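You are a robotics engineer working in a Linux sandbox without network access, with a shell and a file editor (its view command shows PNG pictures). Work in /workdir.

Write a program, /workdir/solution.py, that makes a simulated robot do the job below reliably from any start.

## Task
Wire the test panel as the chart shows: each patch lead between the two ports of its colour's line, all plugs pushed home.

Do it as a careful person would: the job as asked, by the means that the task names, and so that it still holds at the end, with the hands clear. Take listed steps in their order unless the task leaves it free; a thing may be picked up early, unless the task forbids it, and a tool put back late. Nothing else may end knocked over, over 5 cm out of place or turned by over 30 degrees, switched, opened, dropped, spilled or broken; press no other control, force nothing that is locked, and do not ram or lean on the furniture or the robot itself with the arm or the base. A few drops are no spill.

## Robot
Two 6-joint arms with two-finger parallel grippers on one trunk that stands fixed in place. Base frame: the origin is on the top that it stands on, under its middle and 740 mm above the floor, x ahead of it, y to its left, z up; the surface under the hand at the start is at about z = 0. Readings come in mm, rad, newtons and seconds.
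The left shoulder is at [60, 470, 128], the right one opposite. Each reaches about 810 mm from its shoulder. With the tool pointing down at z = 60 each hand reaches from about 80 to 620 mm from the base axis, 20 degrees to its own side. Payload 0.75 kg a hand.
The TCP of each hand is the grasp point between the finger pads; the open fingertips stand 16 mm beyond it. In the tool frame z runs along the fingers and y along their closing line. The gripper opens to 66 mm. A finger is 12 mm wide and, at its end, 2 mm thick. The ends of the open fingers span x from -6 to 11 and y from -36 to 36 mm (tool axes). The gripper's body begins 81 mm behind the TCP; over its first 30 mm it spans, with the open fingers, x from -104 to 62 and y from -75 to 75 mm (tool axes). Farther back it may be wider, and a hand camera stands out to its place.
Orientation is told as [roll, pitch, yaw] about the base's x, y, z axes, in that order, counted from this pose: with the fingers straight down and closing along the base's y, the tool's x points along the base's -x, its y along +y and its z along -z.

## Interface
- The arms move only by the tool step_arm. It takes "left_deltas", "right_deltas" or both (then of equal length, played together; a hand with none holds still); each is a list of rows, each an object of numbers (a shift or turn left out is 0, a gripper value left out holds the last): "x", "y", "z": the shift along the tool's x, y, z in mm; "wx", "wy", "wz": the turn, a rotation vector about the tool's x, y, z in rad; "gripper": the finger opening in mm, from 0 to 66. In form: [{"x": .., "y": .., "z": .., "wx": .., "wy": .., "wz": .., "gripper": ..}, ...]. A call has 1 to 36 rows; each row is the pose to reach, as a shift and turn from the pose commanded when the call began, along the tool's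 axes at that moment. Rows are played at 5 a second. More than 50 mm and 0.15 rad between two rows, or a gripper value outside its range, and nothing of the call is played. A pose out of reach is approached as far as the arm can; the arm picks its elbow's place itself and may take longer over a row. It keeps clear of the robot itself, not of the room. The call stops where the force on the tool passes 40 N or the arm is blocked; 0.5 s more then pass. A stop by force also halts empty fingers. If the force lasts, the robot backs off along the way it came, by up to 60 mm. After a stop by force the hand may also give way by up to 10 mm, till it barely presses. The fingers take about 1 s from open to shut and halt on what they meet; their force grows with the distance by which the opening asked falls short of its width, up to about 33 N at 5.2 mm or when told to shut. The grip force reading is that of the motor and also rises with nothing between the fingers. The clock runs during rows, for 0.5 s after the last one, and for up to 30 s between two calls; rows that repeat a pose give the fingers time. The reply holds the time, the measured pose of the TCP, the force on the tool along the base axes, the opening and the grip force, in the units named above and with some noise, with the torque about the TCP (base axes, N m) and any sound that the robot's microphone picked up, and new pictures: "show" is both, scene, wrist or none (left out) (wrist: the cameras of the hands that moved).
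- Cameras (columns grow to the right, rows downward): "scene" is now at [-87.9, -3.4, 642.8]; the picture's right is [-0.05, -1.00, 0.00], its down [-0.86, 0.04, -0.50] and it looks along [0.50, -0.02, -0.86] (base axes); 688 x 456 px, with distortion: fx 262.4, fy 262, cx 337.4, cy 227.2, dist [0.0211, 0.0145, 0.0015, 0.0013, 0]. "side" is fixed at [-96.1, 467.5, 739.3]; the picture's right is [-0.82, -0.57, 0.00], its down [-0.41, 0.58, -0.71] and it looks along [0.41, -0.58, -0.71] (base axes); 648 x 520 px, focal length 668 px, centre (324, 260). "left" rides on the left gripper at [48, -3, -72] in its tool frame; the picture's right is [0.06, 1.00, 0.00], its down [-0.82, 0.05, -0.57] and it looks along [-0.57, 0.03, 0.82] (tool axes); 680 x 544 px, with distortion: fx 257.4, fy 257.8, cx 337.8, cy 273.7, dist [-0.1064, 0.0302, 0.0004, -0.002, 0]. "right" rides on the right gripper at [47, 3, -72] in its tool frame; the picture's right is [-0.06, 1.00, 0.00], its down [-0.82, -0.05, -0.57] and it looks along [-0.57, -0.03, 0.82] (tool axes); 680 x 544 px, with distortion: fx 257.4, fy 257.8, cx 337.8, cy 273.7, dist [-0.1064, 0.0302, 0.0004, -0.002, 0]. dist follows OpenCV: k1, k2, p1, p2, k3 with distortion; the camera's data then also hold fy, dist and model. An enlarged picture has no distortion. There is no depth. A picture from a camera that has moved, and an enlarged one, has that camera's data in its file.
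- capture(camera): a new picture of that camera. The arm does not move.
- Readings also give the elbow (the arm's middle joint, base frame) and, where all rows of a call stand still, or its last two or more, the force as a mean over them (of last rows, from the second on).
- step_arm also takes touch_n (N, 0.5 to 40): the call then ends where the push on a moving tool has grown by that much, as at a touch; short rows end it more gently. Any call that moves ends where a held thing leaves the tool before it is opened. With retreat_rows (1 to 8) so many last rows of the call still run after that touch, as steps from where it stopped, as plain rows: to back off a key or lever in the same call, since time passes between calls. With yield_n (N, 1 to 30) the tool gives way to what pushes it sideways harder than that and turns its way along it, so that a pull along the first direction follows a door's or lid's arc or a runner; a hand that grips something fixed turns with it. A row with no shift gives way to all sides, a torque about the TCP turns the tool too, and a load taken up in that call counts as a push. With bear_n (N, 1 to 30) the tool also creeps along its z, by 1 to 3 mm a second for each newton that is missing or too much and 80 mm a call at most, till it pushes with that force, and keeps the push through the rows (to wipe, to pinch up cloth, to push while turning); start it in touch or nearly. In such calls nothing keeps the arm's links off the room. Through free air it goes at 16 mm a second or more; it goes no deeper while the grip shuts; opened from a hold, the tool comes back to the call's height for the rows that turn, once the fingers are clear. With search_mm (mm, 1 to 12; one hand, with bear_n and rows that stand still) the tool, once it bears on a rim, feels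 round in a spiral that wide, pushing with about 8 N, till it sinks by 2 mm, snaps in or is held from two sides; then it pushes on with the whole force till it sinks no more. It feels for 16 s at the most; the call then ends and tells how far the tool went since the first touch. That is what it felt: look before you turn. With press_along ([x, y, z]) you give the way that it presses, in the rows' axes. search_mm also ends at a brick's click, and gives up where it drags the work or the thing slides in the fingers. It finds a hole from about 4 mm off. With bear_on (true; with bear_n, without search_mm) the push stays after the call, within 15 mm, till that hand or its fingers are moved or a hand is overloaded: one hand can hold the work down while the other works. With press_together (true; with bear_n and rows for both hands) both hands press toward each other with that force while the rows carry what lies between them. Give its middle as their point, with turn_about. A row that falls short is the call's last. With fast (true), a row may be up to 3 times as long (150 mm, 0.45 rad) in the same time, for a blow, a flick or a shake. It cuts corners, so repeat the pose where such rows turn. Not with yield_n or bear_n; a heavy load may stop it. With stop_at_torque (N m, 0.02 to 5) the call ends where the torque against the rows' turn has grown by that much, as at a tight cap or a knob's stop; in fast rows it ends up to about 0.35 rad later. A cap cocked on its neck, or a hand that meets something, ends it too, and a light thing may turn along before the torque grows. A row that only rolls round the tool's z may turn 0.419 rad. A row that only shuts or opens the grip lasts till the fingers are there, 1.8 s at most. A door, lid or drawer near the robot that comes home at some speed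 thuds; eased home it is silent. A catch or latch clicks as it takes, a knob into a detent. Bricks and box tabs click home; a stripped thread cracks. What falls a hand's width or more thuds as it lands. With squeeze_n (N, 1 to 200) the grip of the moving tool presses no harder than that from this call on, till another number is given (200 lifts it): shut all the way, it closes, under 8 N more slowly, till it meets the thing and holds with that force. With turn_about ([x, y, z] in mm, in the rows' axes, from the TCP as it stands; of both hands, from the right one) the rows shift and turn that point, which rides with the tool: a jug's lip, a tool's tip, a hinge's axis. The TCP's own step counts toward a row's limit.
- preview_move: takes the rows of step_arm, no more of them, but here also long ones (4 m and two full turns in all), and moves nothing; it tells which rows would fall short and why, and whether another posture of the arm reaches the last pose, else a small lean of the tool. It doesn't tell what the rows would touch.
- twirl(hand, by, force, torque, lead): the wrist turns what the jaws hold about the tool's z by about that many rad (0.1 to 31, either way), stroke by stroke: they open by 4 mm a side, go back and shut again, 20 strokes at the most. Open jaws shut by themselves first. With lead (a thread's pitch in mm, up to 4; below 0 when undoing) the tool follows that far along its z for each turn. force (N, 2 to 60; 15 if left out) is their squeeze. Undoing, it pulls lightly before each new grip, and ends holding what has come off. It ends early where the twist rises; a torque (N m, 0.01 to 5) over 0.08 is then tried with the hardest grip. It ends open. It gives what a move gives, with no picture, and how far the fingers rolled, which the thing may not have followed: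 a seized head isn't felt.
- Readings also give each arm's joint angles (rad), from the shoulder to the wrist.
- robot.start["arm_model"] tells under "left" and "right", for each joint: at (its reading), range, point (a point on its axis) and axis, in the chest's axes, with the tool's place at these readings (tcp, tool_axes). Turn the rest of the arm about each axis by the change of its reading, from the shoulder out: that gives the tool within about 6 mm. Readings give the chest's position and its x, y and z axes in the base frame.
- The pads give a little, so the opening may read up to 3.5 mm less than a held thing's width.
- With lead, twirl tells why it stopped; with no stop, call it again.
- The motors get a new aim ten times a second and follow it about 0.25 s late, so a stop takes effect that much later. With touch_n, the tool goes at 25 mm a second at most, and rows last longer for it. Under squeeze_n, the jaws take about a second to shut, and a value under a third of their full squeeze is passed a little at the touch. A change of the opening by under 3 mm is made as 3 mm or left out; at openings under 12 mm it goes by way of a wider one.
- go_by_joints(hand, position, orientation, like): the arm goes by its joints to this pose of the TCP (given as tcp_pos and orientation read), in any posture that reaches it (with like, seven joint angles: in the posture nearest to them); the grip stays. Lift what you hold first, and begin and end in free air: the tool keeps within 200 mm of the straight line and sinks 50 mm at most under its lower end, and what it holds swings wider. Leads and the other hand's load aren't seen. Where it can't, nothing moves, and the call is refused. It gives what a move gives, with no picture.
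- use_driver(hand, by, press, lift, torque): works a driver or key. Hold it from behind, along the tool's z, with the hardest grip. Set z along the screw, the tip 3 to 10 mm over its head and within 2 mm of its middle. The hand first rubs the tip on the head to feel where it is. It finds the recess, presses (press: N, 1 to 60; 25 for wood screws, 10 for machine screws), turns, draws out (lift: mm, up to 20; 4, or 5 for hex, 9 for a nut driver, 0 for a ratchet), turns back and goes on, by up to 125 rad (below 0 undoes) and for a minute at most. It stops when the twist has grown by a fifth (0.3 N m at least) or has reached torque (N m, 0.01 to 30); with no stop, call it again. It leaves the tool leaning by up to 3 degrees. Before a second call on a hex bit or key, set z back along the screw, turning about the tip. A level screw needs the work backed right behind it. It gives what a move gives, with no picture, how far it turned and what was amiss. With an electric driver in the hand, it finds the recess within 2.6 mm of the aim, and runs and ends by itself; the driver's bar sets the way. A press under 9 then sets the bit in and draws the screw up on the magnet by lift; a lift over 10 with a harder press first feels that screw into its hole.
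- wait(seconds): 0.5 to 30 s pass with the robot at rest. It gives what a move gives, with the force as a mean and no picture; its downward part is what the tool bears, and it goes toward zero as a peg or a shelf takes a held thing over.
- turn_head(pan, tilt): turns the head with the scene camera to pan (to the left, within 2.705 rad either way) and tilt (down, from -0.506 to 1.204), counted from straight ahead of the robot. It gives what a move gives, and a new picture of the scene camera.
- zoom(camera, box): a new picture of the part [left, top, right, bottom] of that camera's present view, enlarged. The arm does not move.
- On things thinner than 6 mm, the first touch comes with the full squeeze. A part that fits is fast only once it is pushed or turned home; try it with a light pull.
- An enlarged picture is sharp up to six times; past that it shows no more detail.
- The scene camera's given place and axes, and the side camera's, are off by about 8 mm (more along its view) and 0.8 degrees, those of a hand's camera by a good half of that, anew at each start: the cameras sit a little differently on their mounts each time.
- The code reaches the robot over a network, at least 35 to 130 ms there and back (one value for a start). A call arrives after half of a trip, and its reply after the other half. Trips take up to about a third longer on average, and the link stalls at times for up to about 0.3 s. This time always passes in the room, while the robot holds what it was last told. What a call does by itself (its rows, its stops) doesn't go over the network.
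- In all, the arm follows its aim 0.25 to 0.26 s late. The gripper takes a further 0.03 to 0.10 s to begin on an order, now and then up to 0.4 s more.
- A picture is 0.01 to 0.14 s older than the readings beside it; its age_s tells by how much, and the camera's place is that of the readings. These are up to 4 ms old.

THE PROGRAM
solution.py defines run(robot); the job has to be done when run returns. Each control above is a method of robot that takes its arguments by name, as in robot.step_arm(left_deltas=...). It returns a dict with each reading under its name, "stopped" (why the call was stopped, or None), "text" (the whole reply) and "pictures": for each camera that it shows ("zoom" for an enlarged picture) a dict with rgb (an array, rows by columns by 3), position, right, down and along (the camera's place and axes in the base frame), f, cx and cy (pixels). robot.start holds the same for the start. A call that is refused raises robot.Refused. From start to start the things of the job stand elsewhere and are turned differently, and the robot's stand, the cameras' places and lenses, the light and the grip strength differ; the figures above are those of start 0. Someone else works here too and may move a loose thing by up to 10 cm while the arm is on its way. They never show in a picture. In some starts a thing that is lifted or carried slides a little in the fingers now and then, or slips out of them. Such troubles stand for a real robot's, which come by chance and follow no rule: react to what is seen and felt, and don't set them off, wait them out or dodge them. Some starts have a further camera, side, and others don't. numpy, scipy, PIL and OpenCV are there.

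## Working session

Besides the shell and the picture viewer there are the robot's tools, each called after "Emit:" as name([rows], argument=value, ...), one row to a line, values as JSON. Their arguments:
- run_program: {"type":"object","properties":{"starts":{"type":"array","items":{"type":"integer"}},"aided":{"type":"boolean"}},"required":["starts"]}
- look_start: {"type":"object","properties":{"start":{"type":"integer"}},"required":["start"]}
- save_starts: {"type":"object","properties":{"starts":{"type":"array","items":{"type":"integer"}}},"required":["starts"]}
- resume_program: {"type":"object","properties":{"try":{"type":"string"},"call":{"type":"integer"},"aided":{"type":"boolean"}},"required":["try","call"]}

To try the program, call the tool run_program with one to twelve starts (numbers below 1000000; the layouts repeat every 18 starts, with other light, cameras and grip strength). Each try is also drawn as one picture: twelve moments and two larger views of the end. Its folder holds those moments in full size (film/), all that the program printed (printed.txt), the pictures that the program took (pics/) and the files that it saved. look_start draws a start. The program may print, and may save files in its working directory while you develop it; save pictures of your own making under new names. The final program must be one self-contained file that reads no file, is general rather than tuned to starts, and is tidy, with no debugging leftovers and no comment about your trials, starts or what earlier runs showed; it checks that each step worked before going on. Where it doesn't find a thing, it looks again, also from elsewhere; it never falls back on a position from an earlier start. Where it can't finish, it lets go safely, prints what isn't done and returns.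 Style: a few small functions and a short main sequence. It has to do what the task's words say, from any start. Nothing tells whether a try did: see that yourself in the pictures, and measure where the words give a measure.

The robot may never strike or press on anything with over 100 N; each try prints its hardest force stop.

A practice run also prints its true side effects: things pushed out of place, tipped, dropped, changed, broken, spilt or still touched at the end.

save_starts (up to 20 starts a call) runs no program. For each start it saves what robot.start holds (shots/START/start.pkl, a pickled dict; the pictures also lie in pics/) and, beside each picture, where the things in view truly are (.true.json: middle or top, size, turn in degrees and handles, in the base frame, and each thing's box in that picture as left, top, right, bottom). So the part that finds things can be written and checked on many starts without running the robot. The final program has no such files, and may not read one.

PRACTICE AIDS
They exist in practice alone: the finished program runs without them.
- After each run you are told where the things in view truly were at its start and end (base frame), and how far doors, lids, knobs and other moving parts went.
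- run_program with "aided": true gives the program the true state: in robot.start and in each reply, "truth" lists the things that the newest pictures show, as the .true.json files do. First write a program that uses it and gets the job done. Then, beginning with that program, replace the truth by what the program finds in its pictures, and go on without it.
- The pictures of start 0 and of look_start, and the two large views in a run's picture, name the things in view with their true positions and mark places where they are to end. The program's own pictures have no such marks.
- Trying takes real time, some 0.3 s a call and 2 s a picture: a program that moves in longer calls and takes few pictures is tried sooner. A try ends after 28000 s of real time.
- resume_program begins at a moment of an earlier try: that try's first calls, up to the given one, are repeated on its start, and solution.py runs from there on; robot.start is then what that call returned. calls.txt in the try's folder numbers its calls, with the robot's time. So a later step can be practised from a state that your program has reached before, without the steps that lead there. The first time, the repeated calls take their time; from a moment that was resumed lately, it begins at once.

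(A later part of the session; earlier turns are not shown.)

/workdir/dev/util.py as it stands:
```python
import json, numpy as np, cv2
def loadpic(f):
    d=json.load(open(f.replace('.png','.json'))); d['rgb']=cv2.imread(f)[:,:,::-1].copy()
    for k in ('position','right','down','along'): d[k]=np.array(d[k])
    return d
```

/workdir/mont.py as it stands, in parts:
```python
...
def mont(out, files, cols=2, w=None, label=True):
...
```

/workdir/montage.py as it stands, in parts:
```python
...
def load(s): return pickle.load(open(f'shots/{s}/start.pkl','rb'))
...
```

Emit:
run_program(starts=[0,1,2,7,10,12,16,17])

```text
start 0: the program ran to its end; ended at 45 s after 32 calls; force stops 0; side effects: none; picture: runs/008_start0/film.png
truly, at the start (base frame, mm): red patch lead middle [216.0, -22.0, 4.0]; red panel plug middle [316.0, -25.0, 6.0], turned -101.0 degrees; red panel plug middle [301.0, -69.0, 7.0], turned -106.0 degrees; yellow patch lead middle [141.0, 160.0, 3.0]; yellow panel plug middle [237.0, 188.0, 7.0], turned -88.0 degrees; yellow panel plug middle [239.0, 139.0, 7.0], turned -89.0 degrees; green patch lead middle [218.0, 36.0, 4.0]; green panel plug middle [313.0, 68.0, 6.0], turned -83.0 degrees; green panel plug middle [315.0, 24.0, 7.0], turned -86.0 degrees; blue patch lead middle [314.0, -284.0, 3.0]; blue panel plug middle [413.0, -282.0, 7.0], turned -103.0 degrees; blue panel plug middle [402.0, -329.0, 7.0], turned -103.0 degrees; white patch lead middle [231.0, 120.0, 3.0]; white panel plug middle [326.0, 150.0, 7.0], turned -87.0 degrees; white panel plug middle [329.0, 102.0, 7.0], turned -86.0 degrees; black patch lead middle [223.0, -145.0, 3.0]
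truly, at the end (base frame, mm): red patch lead middle [216.0, -22.0, 4.0]; red panel plug middle [316.0, -25.0, 6.0], turned -101.0 degrees; red panel plug middle [301.0, -69.0, 7.0], turned -106.0 degrees; yellow patch lead middle [141.0, 160.0, 3.0]; yellow panel plug middle [237.0, 188.0, 7.0], turned -88.0 degrees; yellow panel plug middle [239.0, 139.0, 7.0], turned -89.0 degrees; green patch lead middle [218.0, 36.0, 4.0]; green panel plug middle [313.0, 68.0, 6.0], turned -83.0 degrees; green panel plug middle [315.0, 24.0, 7.0], turned -86.0 degrees; blue patch lead middle [314.0, -284.0, 3.0]; blue panel plug middle [413.0, -282.0, 7.0], turned -103.0 degrees; blue panel plug middle [402.0, -329.0, 7.0], turned -103.0 degrees; white patch lead middle [231.0, 120.0, 3.0]; white panel plug middle [326.0, 150.0, 7.0], turned -87.0 degrees; white panel plug middle [329.0, 102.0, 7.0], turned -86.0 degrees; black patch lead middle [223.0, -145.0, 3.0]

start 1: the program ran to its end; ended at 44 s after 32 calls; force stops 0; side effects: none; picture: runs/008_start1/film.png
truly, at the start (base frame, mm): red patch lead middle [300.0, -46.0, 3.0]; red panel plug middle [397.0, -24.0, 7.0], turned -91.0 degrees; red panel plug middle [396.0, -72.0, 7.0], turned -91.0 degrees; yellow patch lead middle [216.0, 211.0, 3.0]; yellow panel plug middle [314.0, 227.0, 7.0], turned -94.0 degrees; yellow panel plug middle [310.0, 179.0, 7.0], turned -94.0 degrees; green patch lead middle [267.0, 19.0, 3.0]; green panel plug middle [359.0, 56.0, 7.0], turned -82.0 degrees; green panel plug middle [366.0, 8.0, 7.0], turned -82.0 degrees; blue patch lead middle [218.0, -245.0, 3.0]; blue panel plug middle [309.0, -205.0, 7.0], turned -80.0 degrees; blue panel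 plug middle [317.0, -252.0, 7.0], turned -80.0 degrees; white patch lead middle [272.0, 122.0, 3.0]; white panel plug middle [369.0, 141.0, 7.0], turned -93.0 degrees; white panel plug middle [367.0, 93.0, 7.0], turned -93.0 degrees; black patch lead middle [222.0, -70.0, 4.0]
truly, at the end (base frame, mm): red patch lead middle [300.0, -46.0, 3.0]; red panel plug middle [397.0, -24.0, 7.0], turned -91.0 degrees; red panel plug middle [396.0, -72.0, 7.0], turned -91.0 degrees; yellow patch lead middle [216.0, 211.0, 3.0]; yellow panel plug middle [314.0, 227.0, 7.0], turned -94.0 degrees; yellow panel plug middle [310.0, 179.0, 7.0], turned -94.0 degrees; green patch lead middle [267.0, 19.0, 3.0]; green panel plug middle [359.0, 56.0, 7.0], turned -82.0 degrees; green panel plug middle [366.0, 8.0, 7.0], turned -82.0 degrees; blue patch lead middle [218.0, -245.0, 3.0]; blue panel plug middle [309.0, -205.0, 7.0], turned -80.0 degrees; blue panel plug middle [317.0, -252.0, 7.0], turned -80.0 degrees; white patch lead middle [272.0, 122.0, 3.0]; white panel plug middle [369.0, 141.0, 7.0], turned -93.0 degrees; white panel plug middle [367.0, 93.0, 7.0], turned -93.0 degrees; black patch lead middle [222.0, -70.0, 4.0]

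start 2: the program ran to its end; ended at 45 s after 32 calls; force stops 0; side effects: none; picture: runs/008_start2/film.png
truly, at the start (base frame, mm): red patch lead middle [261.0, -4.0, 3.0]; red panel plug middle [358.0, 19.0, 7.0], turned -91.0 degrees; red panel plug middle [357.0, -29.0, 7.0], turned -91.0 degrees; yellow patch lead middle [217.0, 148.0, 4.0]; yellow panel plug middle [311.0, 181.0, 6.0], turned -84.0 degrees; yellow panel plug middle [316.0, 133.0, 6.0], turned -84.0 degrees; green patch lead middle [293.0, 82.0, 3.0]; green panel plug middle [391.0, 99.0, 7.0], turned -94.0 degrees; green panel plug middle [388.0, 51.0, 7.0], turned -94.0 degrees; blue patch lead middle [203.0, -215.0, 3.0]; blue panel plug middle [290.0, -165.0, 7.0], turned -74.0 degrees; blue panel plug middle [303.0, -211.0, 7.0], turned -74.0 degrees; white patch lead middle [292.0, 179.0, 3.0]; white panel plug middle [384.0, 216.0, 7.0], turned -81.0 degrees; white panel plug middle [391.0, 169.0, 7.0], turned -81.0 degrees; black patch lead middle [237.0, -89.0, 3.0]
truly, at the end (base frame, mm): red patch lead middle [261.0, -4.0, 3.0]; red panel plug middle [358.0, 19.0, 7.0], turned -91.0 degrees; red panel plug middle [357.0, -29.0, 7.0], turned -91.0 degrees; yellow patch lead middle [217.0, 148.0, 4.0]; yellow panel plug middle [311.0, 181.0, 6.0], turned -84.0 degrees; yellow panel plug middle [316.0, 133.0, 6.0], turned -84.0 degrees; green patch lead middle [293.0, 82.0, 3.0]; green panel plug middle [391.0, 99.0, 7.0], turned -94.0 degrees; green panel plug middle [388.0, 51.0, 7.0], turned -94.0 degrees; blue patch lead middle [203.0, -215.0, 3.0]; blue panel plug middle [290.0, -165.0, 7.0], turned -74.0 degrees; blue panel plug middle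 [303.0, -211.0, 7.0], turned -74.0 degrees; white patch lead middle [292.0, 179.0, 3.0]; white panel plug middle [384.0, 216.0, 7.0], turned -81.0 degrees; white panel plug middle [391.0, 169.0, 7.0], turned -81.0 degrees; black patch lead middle [237.0, -89.0, 3.0]

start 7: the program ran to its end; ended at 45 s after 32 calls; force stops 0; side effects: none; picture: runs/008_start7/film.png
truly, at the start (base frame, mm): red patch lead middle [233.0, -29.0, 5.0]; red panel plug middle [336.0, -40.0, 7.0], turned -111.0 degrees; red panel plug middle [313.0, -83.0, 6.0], turned -109.0 degrees; yellow patch lead middle [218.0, 215.0, 3.0]; yellow panel plug middle [310.0, 251.0, 7.0], turned -82.0 degrees; yellow panel plug middle [317.0, 204.0, 7.0], turned -82.0 degrees; green patch lead middle [244.0, -11.0, 4.0]; green panel plug middle [316.0, 56.0, 6.0], turned -62.0 degrees; green panel plug middle [341.0, 15.0, 6.0], turned -59.0 degrees; blue patch lead middle [177.0, -256.0, 3.0]; blue panel plug middle [268.0, -215.0, 7.0], turned -80.0 degrees; blue panel plug middle [276.0, -262.0, 7.0], turned -80.0 degrees; white patch lead middle [199.0, 119.0, 3.0]; white panel plug middle [294.0, 148.0, 7.0], turned -87.0 degrees; white panel plug middle [296.0, 101.0, 7.0], turned -86.0 degrees; black patch lead middle [206.0, -137.0, 3.0]
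truly, at the end (base frame, mm): red patch lead middle [233.0, -29.0, 5.0]; red panel plug middle [336.0, -40.0, 7.0], turned -111.0 degrees; red panel plug middle [313.0, -83.0, 6.0], turned -109.0 degrees; yellow patch lead middle [218.0, 215.0, 3.0]; yellow panel plug middle [310.0, 251.0, 7.0], turned -82.0 degrees; yellow panel plug middle [317.0, 204.0, 7.0], turned -82.0 degrees; green patch lead middle [244.0, -11.0, 4.0]; green panel plug middle [316.0, 56.0, 6.0], turned -62.0 degrees; green panel plug middle [341.0, 15.0, 6.0], turned -59.0 degrees; blue patch lead middle [177.0, -256.0, 3.0]; blue panel plug middle [268.0, -215.0, 7.0], turned -80.0 degrees; blue panel plug middle [276.0, -262.0, 7.0], turned -80.0 degrees; white patch lead middle [199.0, 119.0, 3.0]; white panel plug middle [294.0, 148.0, 7.0], turned -87.0 degrees; white panel plug middle [296.0, 101.0, 7.0], turned -86.0 degrees; black patch lead middle [206.0, -137.0, 3.0]

start 10: the program ran to its end; ended at 47 s after 32 calls; force stops 0; side effects: none; picture: runs/008_start10/film.png
truly, at the start (base frame, mm): red patch lead middle [286.0, -78.0, 3.0]; red panel plug middle [380.0, -46.0, 7.0], turned -85.0 degrees; red panel plug middle [384.0, -93.0, 7.0], turned -85.0 degrees; yellow patch lead middle [234.0, 283.0, 3.0]; yellow panel plug middle [327.0, 248.0, 7.0], turned -124.0 degrees; yellow panel plug middle [300.0, 208.0, 7.0], turned -124.0 degrees; green patch lead middle [288.0, 15.0, 3.0]; green panel plug middle [373.0, 67.0, 7.0], turned -72.0 degrees; green panel plug middle [387.0, 21.0, 7.0], turned -72.0 degrees; blue patch lead middle [240.0, -236.0, 3.0]; blue panel plug middle [335.0, -206.0, 7.0], turned -86.0 degrees; blue panel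 plug middle [338.0, -254.0, 7.0], turned -86.0 degrees; white patch lead middle [281.0, 136.0, 3.0]; white panel plug middle [374.0, 170.0, 7.0], turned -84.0 degrees; white panel plug middle [379.0, 123.0, 7.0], turned -84.0 degrees; black patch lead middle [294.0, -150.0, 3.0]
truly, at the end (base frame, mm): red patch lead middle [286.0, -78.0, 3.0]; red panel plug middle [380.0, -46.0, 7.0], turned -85.0 degrees; red panel plug middle [384.0, -93.0, 7.0], turned -85.0 degrees; yellow patch lead middle [234.0, 283.0, 3.0]; yellow panel plug middle [327.0, 248.0, 7.0], turned -124.0 degrees; yellow panel plug middle [300.0, 208.0, 7.0], turned -124.0 degrees; green patch lead middle [288.0, 15.0, 3.0]; green panel plug middle [373.0, 67.0, 7.0], turned -72.0 degrees; green panel plug middle [387.0, 21.0, 7.0], turned -72.0 degrees; blue patch lead middle [240.0, -236.0, 3.0]; blue panel plug middle [335.0, -206.0, 7.0], turned -86.0 degrees; blue panel plug middle [338.0, -254.0, 7.0], turned -86.0 degrees; white patch lead middle [281.0, 136.0, 3.0]; white panel plug middle [374.0, 170.0, 7.0], turned -84.0 degrees; white panel plug middle [379.0, 123.0, 7.0], turned -84.0 degrees; black patch lead middle [294.0, -150.0, 3.0]

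start 12: the program ran to its end; ended at 45 s after 32 calls; force stops 0; side effects: none; picture: runs/008_start12/film.png
truly, at the start (base frame, mm): red patch lead middle [228.0, -67.0, 3.0]; red panel plug middle [324.0, -38.0, 7.0], turned -87.0 degrees; red panel plug middle [326.0, -86.0, 7.0], turned -87.0 degrees; yellow patch lead middle [249.0, 252.0, 3.0]; yellow panel plug middle [348.0, 248.0, 7.0], turned -106.0 degrees; yellow panel plug middle [335.0, 202.0, 7.0], turned -106.0 degrees; green patch lead middle [214.0, 69.0, 3.0]; green panel plug middle [313.0, 65.0, 7.0], turned -106.0 degrees; green panel plug middle [299.0, 19.0, 7.0], turned -106.0 degrees; blue patch lead middle [214.0, -234.0, 4.0]; blue panel plug middle [308.0, -237.0, 6.0], turned -108.0 degrees; blue panel plug middle [306.0, -283.0, 7.0], turned -106.0 degrees; white patch lead middle [244.0, 140.0, 3.0]; white panel plug middle [343.0, 151.0, 7.0], turned -97.0 degrees; white panel plug middle [337.0, 104.0, 7.0], turned -97.0 degrees; black patch lead middle [205.0, -173.0, 4.0]
truly, at the end (base frame, mm): red patch lead middle [228.0, -67.0, 3.0]; red panel plug middle [324.0, -38.0, 7.0], turned -87.0 degrees; red panel plug middle [326.0, -86.0, 7.0], turned -87.0 degrees; yellow patch lead middle [249.0, 252.0, 3.0]; yellow panel plug middle [348.0, 248.0, 7.0], turned -106.0 degrees; yellow panel plug middle [335.0, 202.0, 7.0], turned -106.0 degrees; green patch lead middle [214.0, 69.0, 3.0]; green panel plug middle [313.0, 65.0, 7.0], turned -106.0 degrees; green panel plug middle [299.0, 19.0, 7.0], turned -106.0 degrees; blue patch lead middle [214.0, -234.0, 4.0]; blue panel plug middle [308.0, -237.0, 6.0], turned -108.0 degrees; blue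 panel plug middle [306.0, -283.0, 7.0], turned -106.0 degrees; white patch lead middle [244.0, 140.0, 3.0]; white panel plug middle [343.0, 151.0, 7.0], turned -97.0 degrees; white panel plug middle [337.0, 104.0, 7.0], turned -97.0 degrees; black patch lead middle [205.0, -173.0, 4.0]

start 16: the program ran to its end; ended at 44 s after 32 calls; force stops 0; side effects: none; picture: runs/008_start16/film.png
truly, at the start (base frame, mm): red patch lead middle [201.0, -11.0, 3.0]; red panel plug middle [299.0, 8.0, 7.0], turned -93.0 degrees; red panel plug middle [297.0, -40.0, 7.0], turned -93.0 degrees; yellow patch lead middle [196.0, 294.0, 3.0]; yellow panel plug middle [295.0, 295.0, 7.0], turned -103.0 degrees; yellow panel plug middle [284.0, 249.0, 7.0], turned -103.0 degrees; green patch lead middle [246.0, 68.0, 3.0]; green panel plug middle [339.0, 100.0, 7.0], turned -85.0 degrees; green panel plug middle [344.0, 52.0, 7.0], turned -85.0 degrees; blue patch lead middle [231.0, -216.0, 3.0]; blue panel plug middle [330.0, -215.0, 7.0], turned -104.0 degrees; blue panel plug middle [319.0, -262.0, 7.0], turned -104.0 degrees; white patch lead middle [202.0, 198.0, 3.0]; white panel plug middle [301.0, 190.0, 7.0], turned -109.0 degrees; white panel plug middle [286.0, 144.0, 7.0], turned -109.0 degrees; black patch lead middle [221.0, -143.0, 3.0]
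truly, at the end (base frame, mm): red patch lead middle [201.0, -11.0, 3.0]; red panel plug middle [299.0, 8.0, 7.0], turned -93.0 degrees; red panel plug middle [297.0, -40.0, 7.0], turned -93.0 degrees; yellow patch lead middle [196.0, 294.0, 3.0]; yellow panel plug middle [295.0, 295.0, 7.0], turned -103.0 degrees; yellow panel plug middle [284.0, 249.0, 7.0], turned -103.0 degrees; green patch lead middle [246.0, 68.0, 3.0]; green panel plug middle [339.0, 100.0, 7.0], turned -85.0 degrees; green panel plug middle [344.0, 52.0, 7.0], turned -85.0 degrees; blue patch lead middle [231.0, -216.0, 3.0]; blue panel plug middle [330.0, -215.0, 7.0], turned -104.0 degrees; blue panel plug middle [319.0, -262.0, 7.0], turned -104.0 degrees; white patch lead middle [202.0, 198.0, 3.0]; white panel plug middle [301.0, 190.0, 7.0], turned -109.0 degrees; white panel plug middle [286.0, 144.0, 7.0], turned -109.0 degrees; black patch lead middle [221.0, -143.0, 3.0]

start 17: the program ran to its end; ended at 46 s after 32 calls; force stops 0; side effects: none; picture: runs/008_start17/film.png
truly, at the start (base frame, mm): red patch lead middle [211.0, -52.0, 3.0]; red panel plug middle [310.0, -42.0, 7.0], turned -99.0 degrees; red panel plug middle [303.0, -89.0, 7.0], turned -99.0 degrees; yellow patch lead middle [166.0, 233.0, 3.0]; yellow panel plug middle [264.0, 251.0, 7.0], turned -93.0 degrees; yellow panel plug middle [261.0, 203.0, 7.0], turned -93.0 degrees; green patch lead middle [246.0, 33.0, 3.0]; green panel plug middle [343.0, 52.0, 7.0], turned -93.0 degrees; green panel plug middle [341.0, 4.0, 7.0], turned -93.0 degrees; blue patch lead middle [365.0, -346.0, 3.0]; blue panel plug middle [440.0, -288.0, 7.0], turned -58.0 degrees; blue panel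 plug middle [465.0, -328.0, 7.0], turned -58.0 degrees; white patch lead middle [233.0, 112.0, 3.0]; white panel plug middle [319.0, 162.0, 7.0], turned -73.0 degrees; white panel plug middle [332.0, 116.0, 7.0], turned -73.0 degrees; black patch lead middle [202.0, -188.0, 3.0]
truly, at the end (base frame, mm): red patch lead middle [211.0, -52.0, 3.0]; red panel plug middle [310.0, -42.0, 7.0], turned -99.0 degrees; red panel plug middle [303.0, -89.0, 7.0], turned -99.0 degrees; yellow patch lead middle [166.0, 233.0, 3.0]; yellow panel plug middle [264.0, 251.0, 7.0], turned -93.0 degrees; yellow panel plug middle [261.0, 203.0, 7.0], turned -93.0 degrees; green patch lead middle [246.0, 33.0, 3.0]; green panel plug middle [343.0, 52.0, 7.0], turned -93.0 degrees; green panel plug middle [341.0, 4.0, 7.0], turned -93.0 degrees; blue patch lead middle [365.0, -346.0, 3.0]; blue panel plug middle [440.0, -288.0, 7.0], turned -58.0 degrees; blue panel plug middle [465.0, -328.0, 7.0], turned -58.0 degrees; white patch lead middle [233.0, 112.0, 3.0]; white panel plug middle [319.0, 162.0, 7.0], turned -73.0 degrees; white panel plug middle [332.0, 116.0, 7.0], turned -73.0 degrees; black patch lead middle [202.0, -188.0, 3.0]
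```

```bash
cd /workdir; cat >> dev/util.py <<'E'
import pickle
def loaddata(d):
    am,ch,tr,pics=pickle.load(open(d+'/data.pkl','rb'))
    for tag,p,r in pics: p['rgb']=cv2.imdecode(p['rgb'],1)
    return {'arm_model':am,'chest position':ch},pics
DS=[0,1,2,7,10,12,16,17]
E
python3 - <<'E'
import sys; sys.path.insert(0,'dev')
from util import *; from mont import mont
ims=[]
for s in DS:
    st,pics=loaddata(f'runs/008_start{s}')
    if s==0: print([(t,p['rgb'].shape[:2],p['f']) for t,p,r in pics[:9]])
    if s in (1,12,16,17):
        ims+=[pics[k][1]['rgb'][:,:,::-1] for k in (2,6,7)]
mont('view/a.png',ims,3,460)
E
```

```text
[('scene', (456, 688), 262.4), ('wide', (452, 688), 653.8), ('chart', (452, 688), 704.1), ('panel', (452, 688), 1914.8), ('panel', (452, 688), 1921.2), ('panel', (452, 688), 1837.8), ('field', (452, 688), 1132.9), ('field', (452, 688), 1128.4), ('left', (544, 680), 257.4)]
```

View /workdir/view/a.png

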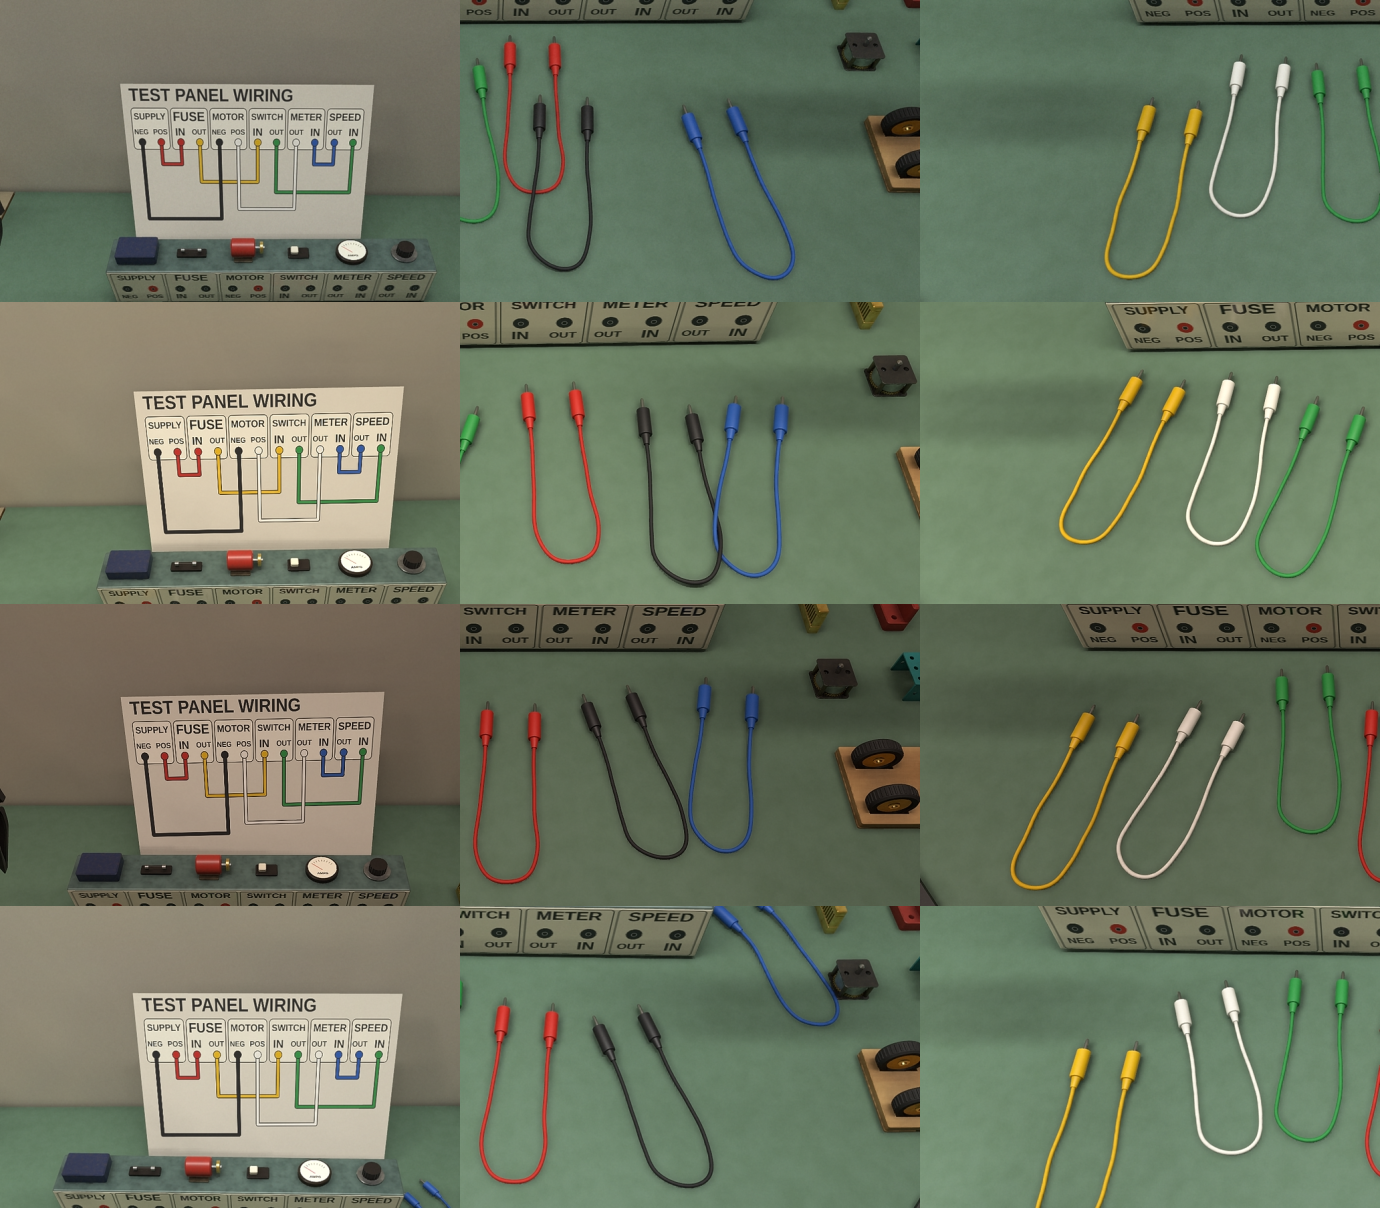

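```bash
cd /workdir; python3 - <<'E'
import sys; sys.path.insert(0,'dev')
from util import *; from mont import mont
def scat(ims):
    W=np.full((340,340,3),255,np.uint8)
    cv2.line(W,(140,0),(140,340),(220,220,220)); cv2.line(W,(0,140),(340,140),(220,220,220))
    for k in range(-2,4): cv2.circle(W,(140+60*k,140),1,(0,0,0),-1); cv2.circle(W,(140,140+60*k),1,(0,0,0),-1)
    for im in ims:
        f=cv2.GaussianBlur(im.astype(np.float32),(0,0),1.0); l=np.log(f+4)
        g=(l[...,1]-l[...,0]>0.05)&(l[...,1]-l[...,2]>0.05); ref=np.median(l[g],0); l-=ref
        gr=np.abs(cv2.Laplacian(l,cv2.CV_32F)).max(2)+np.abs(cv2.Sobel(l,cv2.CV_32F,1,0)).max(2)/8+np.abs(cv2.Sobel(l,cv2.CV_32F,0,1)).max(2)/8
        m=gr<0.09
        a=(l[...,0]-l[...,1])[m]; b=(l[...,1]-l[...,2])[m]
        W[np.clip(140+b*120,0,339).astype(int),np.clip(140+a*120,0,339).astype(int)]=im[m][:,::-1]
    cv2.putText(W,str(np.exp(ref).astype(int)),(5,15),0,.5,(0,0,0)); return W
out=[]
for s in DS:
    st,pics=loaddata(f'runs/008_start{s}')
    out.append(scat([pics[k][1]['rgb'][70:] for k in (6,7)]))
for s in DS[:4]:
    st,pics=loaddata(f'runs/008_start{s}')
    out.append(scat([p['rgb'][:200] for t,p,r in pics if t=='right']))
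mont('view/a.png',out,4)
E
```

```text
(no output)
```

View /workdir/view/a.png

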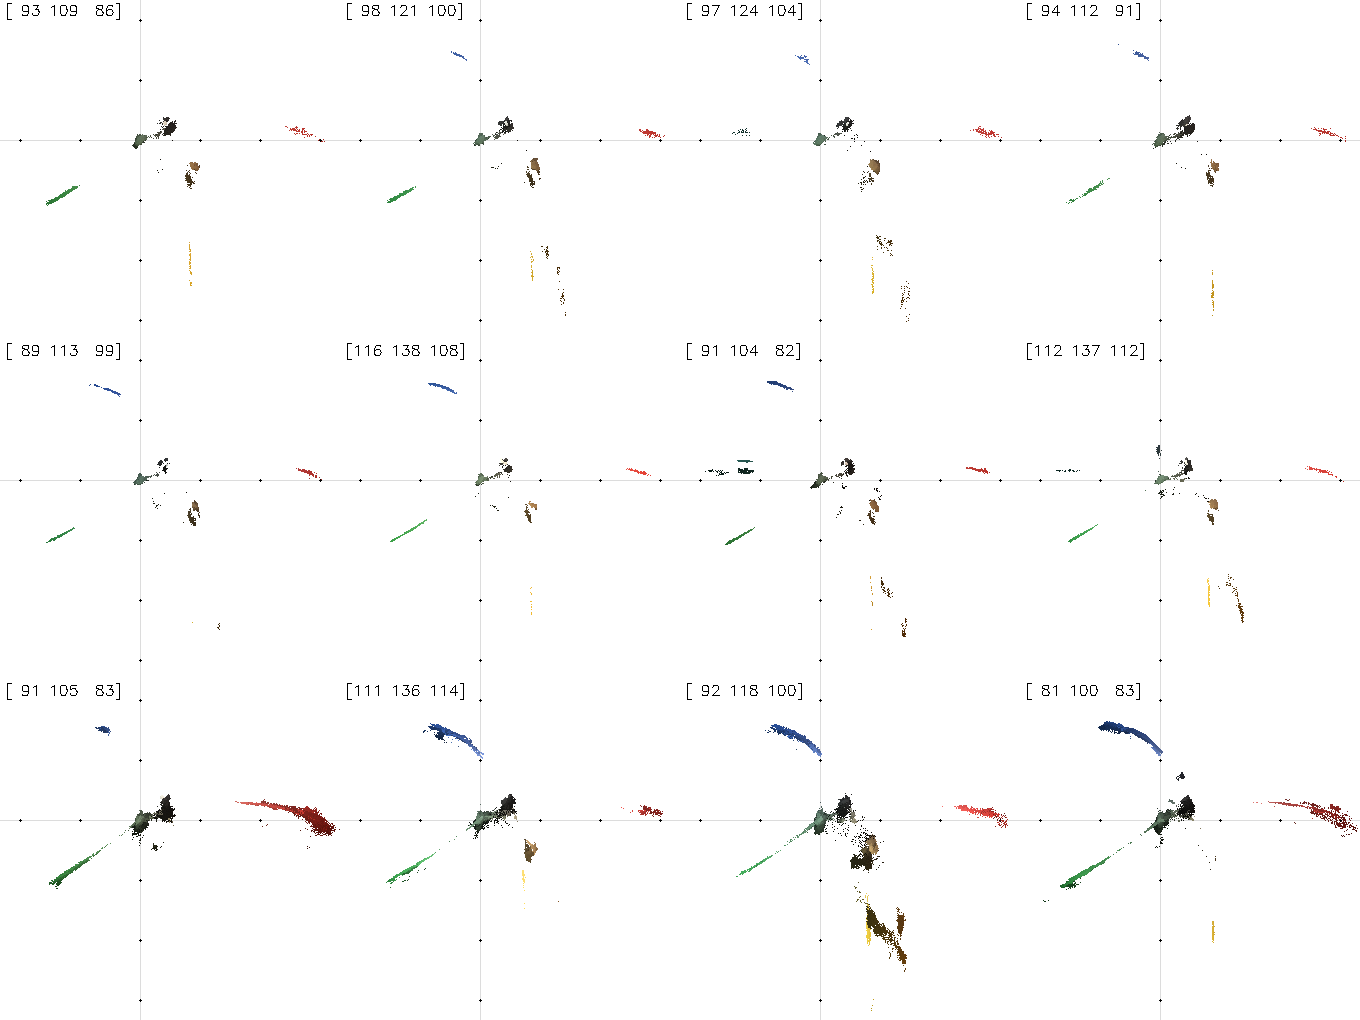

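```bash
cd /workdir; mkdir -p src; cat > src/00_head.py <<'E'
"""Wire the test panel as its chart shows, one banana plug at a time.

The panel's printed face is the common landmark: the head camera photographs it once, and every
later picture is registered against that photograph.  All places are in this panel-anchored frame
(mm), which lies close to the base frame.
"""
import cv2
import numpy as np
from scipy import ndimage
from scipy.optimize import least_squares, minimize
from scipy.spatial.transform import Rotation

# The panel: twelve ports in six pairs, in one row on its upright face.
PORT_U = np.array([(k // 2 - 2.5) * 92.0 + (k % 2 - 0.5) * 44.7 for k in range(12)])
PORT_Z = 42.0
DISC_RADIUS = 8.4
FACE_HALF_LENGTH, PANEL_HEIGHT, PANEL_DEPTH = 280.0, 82.0, 85.0

UP = np.array([0.0, 0.0, 1.0])
TOOL_DOWN = np.diag([-1.0, 1.0, -1.0])


class Trouble(Exception):
    """A step did not work out; the text says why."""


# ---------------------------------------------------------------- geometry

def rot(vector):
    return cv2.Rodrigues(np.asarray(vector, float))[0]


def rotvec(matrix):
    return Rotation.from_matrix(matrix).as_rotvec()


def pose(rotation, position):
    matrix = np.eye(4)
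    matrix[:3, :3], matrix[:3, 3] = rotation, position
    return matrix


def inv(matrix):
    return pose(matrix[:3, :3].T, -matrix[:3, :3].T @ matrix[:3, 3])


def apply(matrix, points):
    return np.asarray(points, float) @ matrix[:3, :3].T + matrix[:3, 3]


def nudge(twist):
    """The small motion given by three shifts and three turns."""
    return pose(rot(twist[3:6]), twist[:3])


def shifted(matrix, shift):
    return pose(matrix[:3, :3], matrix[:3, 3] + shift)


def heading(yaw):
    return np.array([np.cos(yaw), np.sin(yaw), 0.0])


def wrap(angle):
    return (angle + np.pi) % (2 * np.pi) - np.pi


class View:
    """A picture with its lens and its camera's pose (axes: right, down, along)."""

    def __init__(self, picture):
        self.rgb = picture["rgb"]
        self.focal = np.array([picture["f"], picture.get("fy", picture["f"])], float)
        self.centre = np.array([picture["cx"], picture["cy"]], float)
        self.dist = np.array(picture.get("dist", np.zeros(5)), float)
        axes = np.column_stack([picture[name] for name in ("right", "down", "along")])
        self.read = pose(Rotation.from_matrix(axes).as_matrix(), picture["position"])
        self.pose = self.read

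    def pixels(self, local):
        """Pixels of points in the camera's own frame; what is behind it falls far outside."""
        depth = np.maximum(local[..., 2], 1e-3)
        x, y = np.clip(local[..., 0] / depth, -3, 3), np.clip(local[..., 1] / depth, -3, 3)
        k1, k2, p1, p2, k3 = self.dist
        r2 = x * x + y * y
        gain = 1 + r2 * (k1 + r2 * (k2 + r2 * k3))
        bent = np.stack([x * gain + 2 * p1 * x * y + p2 * (r2 + 2 * x * x),
                         y * gain + 2 * p2 * x * y + p1 * (r2 + 2 * y * y)], -1)
        return bent * self.focal + self.centre

    def project(self, points):
        return self.pixels(apply(inv(self.pose), points))

    def rays(self, pixels):
        """Directions of pixels in the camera's own frame, with depth 1."""
        lens = np.array([[self.focal[0], 0, self.centre[0]], [0, self.focal[1], self.centre[1]], [0, 0, 1]])
        flat = cv2.undistortPoints(np.asarray(pixels, float).reshape(-1, 1, 2), lens, self.dist)[:, 0]
        return np.column_stack([flat, np.ones(len(flat))])

    def sample(self, image, points):
        """The image's values at a grid of points, NaN outside of it."""
        pixels = self.project(points).astype(np.float32)
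        return cv2.remap(image.astype(np.float32), pixels, None, cv2.INTER_LINEAR,
                         borderMode=cv2.BORDER_CONSTANT, borderValue=(np.nan,) * 4)

    def box(self, points):
        """The part of the picture that holds the points."""
        pixels = self.project(points).reshape(-1, 2)
        size = np.array(self.rgb.shape[1::-1])
        low, high = np.clip(pixels.min(0), 0, size - 24), np.clip(pixels.max(0), 0, size)
        return [int(value) for value in (*low, *np.maximum(high, low + 24))]


def blur(image, sigma):
    return cv2.GaussianBlur(np.asarray(image, np.float32), (0, 0), sigma)


def peak(score):
    """The highest value of a map and its place (column, row) to a fraction of a pixel."""
    row, column = np.unravel_index(np.argmax(score), score.shape)
    place = np.array([column, row], float)
    if 0 < row < score.shape[0] - 1 and 0 < column < score.shape[1] - 1:
        for axis, (a, b, c) in enumerate((score[row, column - 1:column + 2], score[row - 1:row + 2, column])):
            place[axis] += 0.5 * (a - c) / min(a - 2 * b + c, -1e-9)
    return float(score[row, column]), place


def table_grid(x_range, y_range, z, step):
    """Points of a level plane; rows run along x and columns along y."""
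    x, y = np.meshgrid(np.arange(*x_range, step), np.arange(*y_range, step), indexing="ij")
    return np.stack([x, y, np.full_like(x, z)], -1)
E
cat > src/10_panel.py <<'E'


# ---------------------------------------------------------------- the panel

def find_port_row(view):
    """Middle and yaw of the row of twelve dark discs, or None."""
    step = 1.5
    grid = table_grid((250.0, 620.0), (-480.0, 520.0), PORT_Z, step)
    plan = np.nan_to_num(view.sample(np.log(view.rgb[..., 1] + 5.0), grid), nan=4.5)
    x, y = np.mgrid[-8:9, -10:11] * step
    disc = blur(np.hypot(x / 0.8, y) > DISC_RADIUS, 0.7)
    response = cv2.matchTemplate(cv2.copyMakeBorder(plan, 8, 8, 10, 10, cv2.BORDER_REPLICATE),
                                 disc, cv2.TM_CCOEFF_NORMED)
    response = blur(cv2.dilate(response, np.ones((3, 5))), 1.0)
    best = (0.0, None, None)
    for yaw in np.radians(np.arange(-30, 30.1, 0.4)):
        votes = [cv2.warpAffine(response, np.array([[1, 0, np.cos(yaw) * u], [0, 1, -np.sin(yaw) * u]]),
                                response.shape[::-1]) for u in PORT_U / step]
        score, (column, row) = peak(sum(votes) / 12)
        if score > best[0]:
            best = (score, grid[0, 0] + np.array([row, column, 0]) * step, yaw)
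    return best[1:] if best[0] > 0.5 else None


def face_contrast(picture):
    """Ink against paper, with slow changes of light taken out."""
    known = np.isfinite(picture)
    level = np.log(np.where(known, picture, 0) + 8.0) * known
    level = level - blur(level, 10) / np.maximum(blur(known, 10), 1e-3)
    return blur(level * known, 0.8)


class Panel:
    """The panel's place and a photograph of its face, in mm to the right (u) and up (v)."""

    STEP, MARGIN = 0.5, 14.0

    def __init__(self, middle, yaw):
        self.middle, self.yaw = middle, yaw
        self.inward, self.right = heading(yaw), heading(yaw - np.pi / 2)
        reach = FACE_HALF_LENGTH + self.MARGIN
        self.u, self.v = np.meshgrid(np.arange(-reach, reach, self.STEP), np.arange(-52.0, 52.0, self.STEP))
        self.grid = self.point(self.u, self.v)
        self.face, self.marks = None, []

    def point(self, u, v, out=0.0):
        u, v, out = (np.asarray(value, float)[..., None] for value in (u, v, out))
        return self.middle + u * self.right + v * UP - out * self.inward

    def port(self, index, out=0.0):
        return self.point(PORT_U[index], 0.0, out)

    def local(self, points):
        """(u, v, distance in front of the face) of points."""
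        return (np.asarray(points) - self.middle) @ np.column_stack([self.right, UP, -self.inward])

    def cell(self, u, v):
        return int(round((v - self.v[0, 0]) / self.STEP)), int(round((u - self.u[0, 0]) / self.STEP))

    def flatten(self, views):
        """The face as the views show it from their present poses."""
        shots = np.array([view.sample(view.rgb[..., 1], self.grid) for view in views])
        weights = np.array([ndimage.distance_transform_edt(np.isfinite(shot)) ** 4 for shot in shots])
        total = weights.sum(0)
        return np.where(total > 0, (np.nan_to_num(shots) * weights).sum(0) / np.maximum(total, 1e-9), np.nan)
E
cat > dev/lib.py <<'E'
import glob,sys
sys.path.insert(0,'/workdir'); sys.path.insert(0,'/workdir/dev')
for _f in sorted(glob.glob('/workdir/src/*.py')): exec(compile(open(_f).read(),_f,'exec'))
from util import *; from mont import mont
np.set_printoptions(precision=2,suppress=True,linewidth=200)
E
python3 - <<'E'
import sys,time; sys.path.insert(0,'dev')
from lib import *
out=[]
for s in DS:
    st,pics=loaddata(f'runs/008_start{s}')
    t=time.time(); m,yaw=find_port_row(View(pics[1][1])); print(s,m,np.degrees(yaw),time.time()-t)
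    P=Panel(m,yaw); f=P.flatten([View(p) for t,p,r in pics if t=='panel'])
    if s in (0,1,12,17): out.append(cv2.cvtColor(np.clip(np.nan_to_num(f)*1.6,0,255).astype(np.uint8)[::-1],cv2.COLOR_GRAY2BGR))
mont('view/a.png',out,1)
E
```

```text
0 [404.89  21.73  42.  ] 0.7999999999998906 0.9981188774108887
1 [422.95 -15.55  42.  ] -1.0658141036401502e-13 0.7596149444580078
2 [450.69  49.75  42.  ] -1.2000000000001023 0.8073897361755371
7 [412.56 -24.51  42.  ] -0.40000000000010516 0.8569388389587402
10 [436.91 -20.77  42.  ] -1.600000000000101 0.8270218372344971
12 [395.86 -15.84  42.  ] 0.7999999999998906 0.8043491840362549
16 [392.17  35.4   42.  ] -1.0658141036401502e-13 0.8408982753753662
17 [389.93  52.45  42.  ] -0.8000000000001039 0.8921077251434326
```

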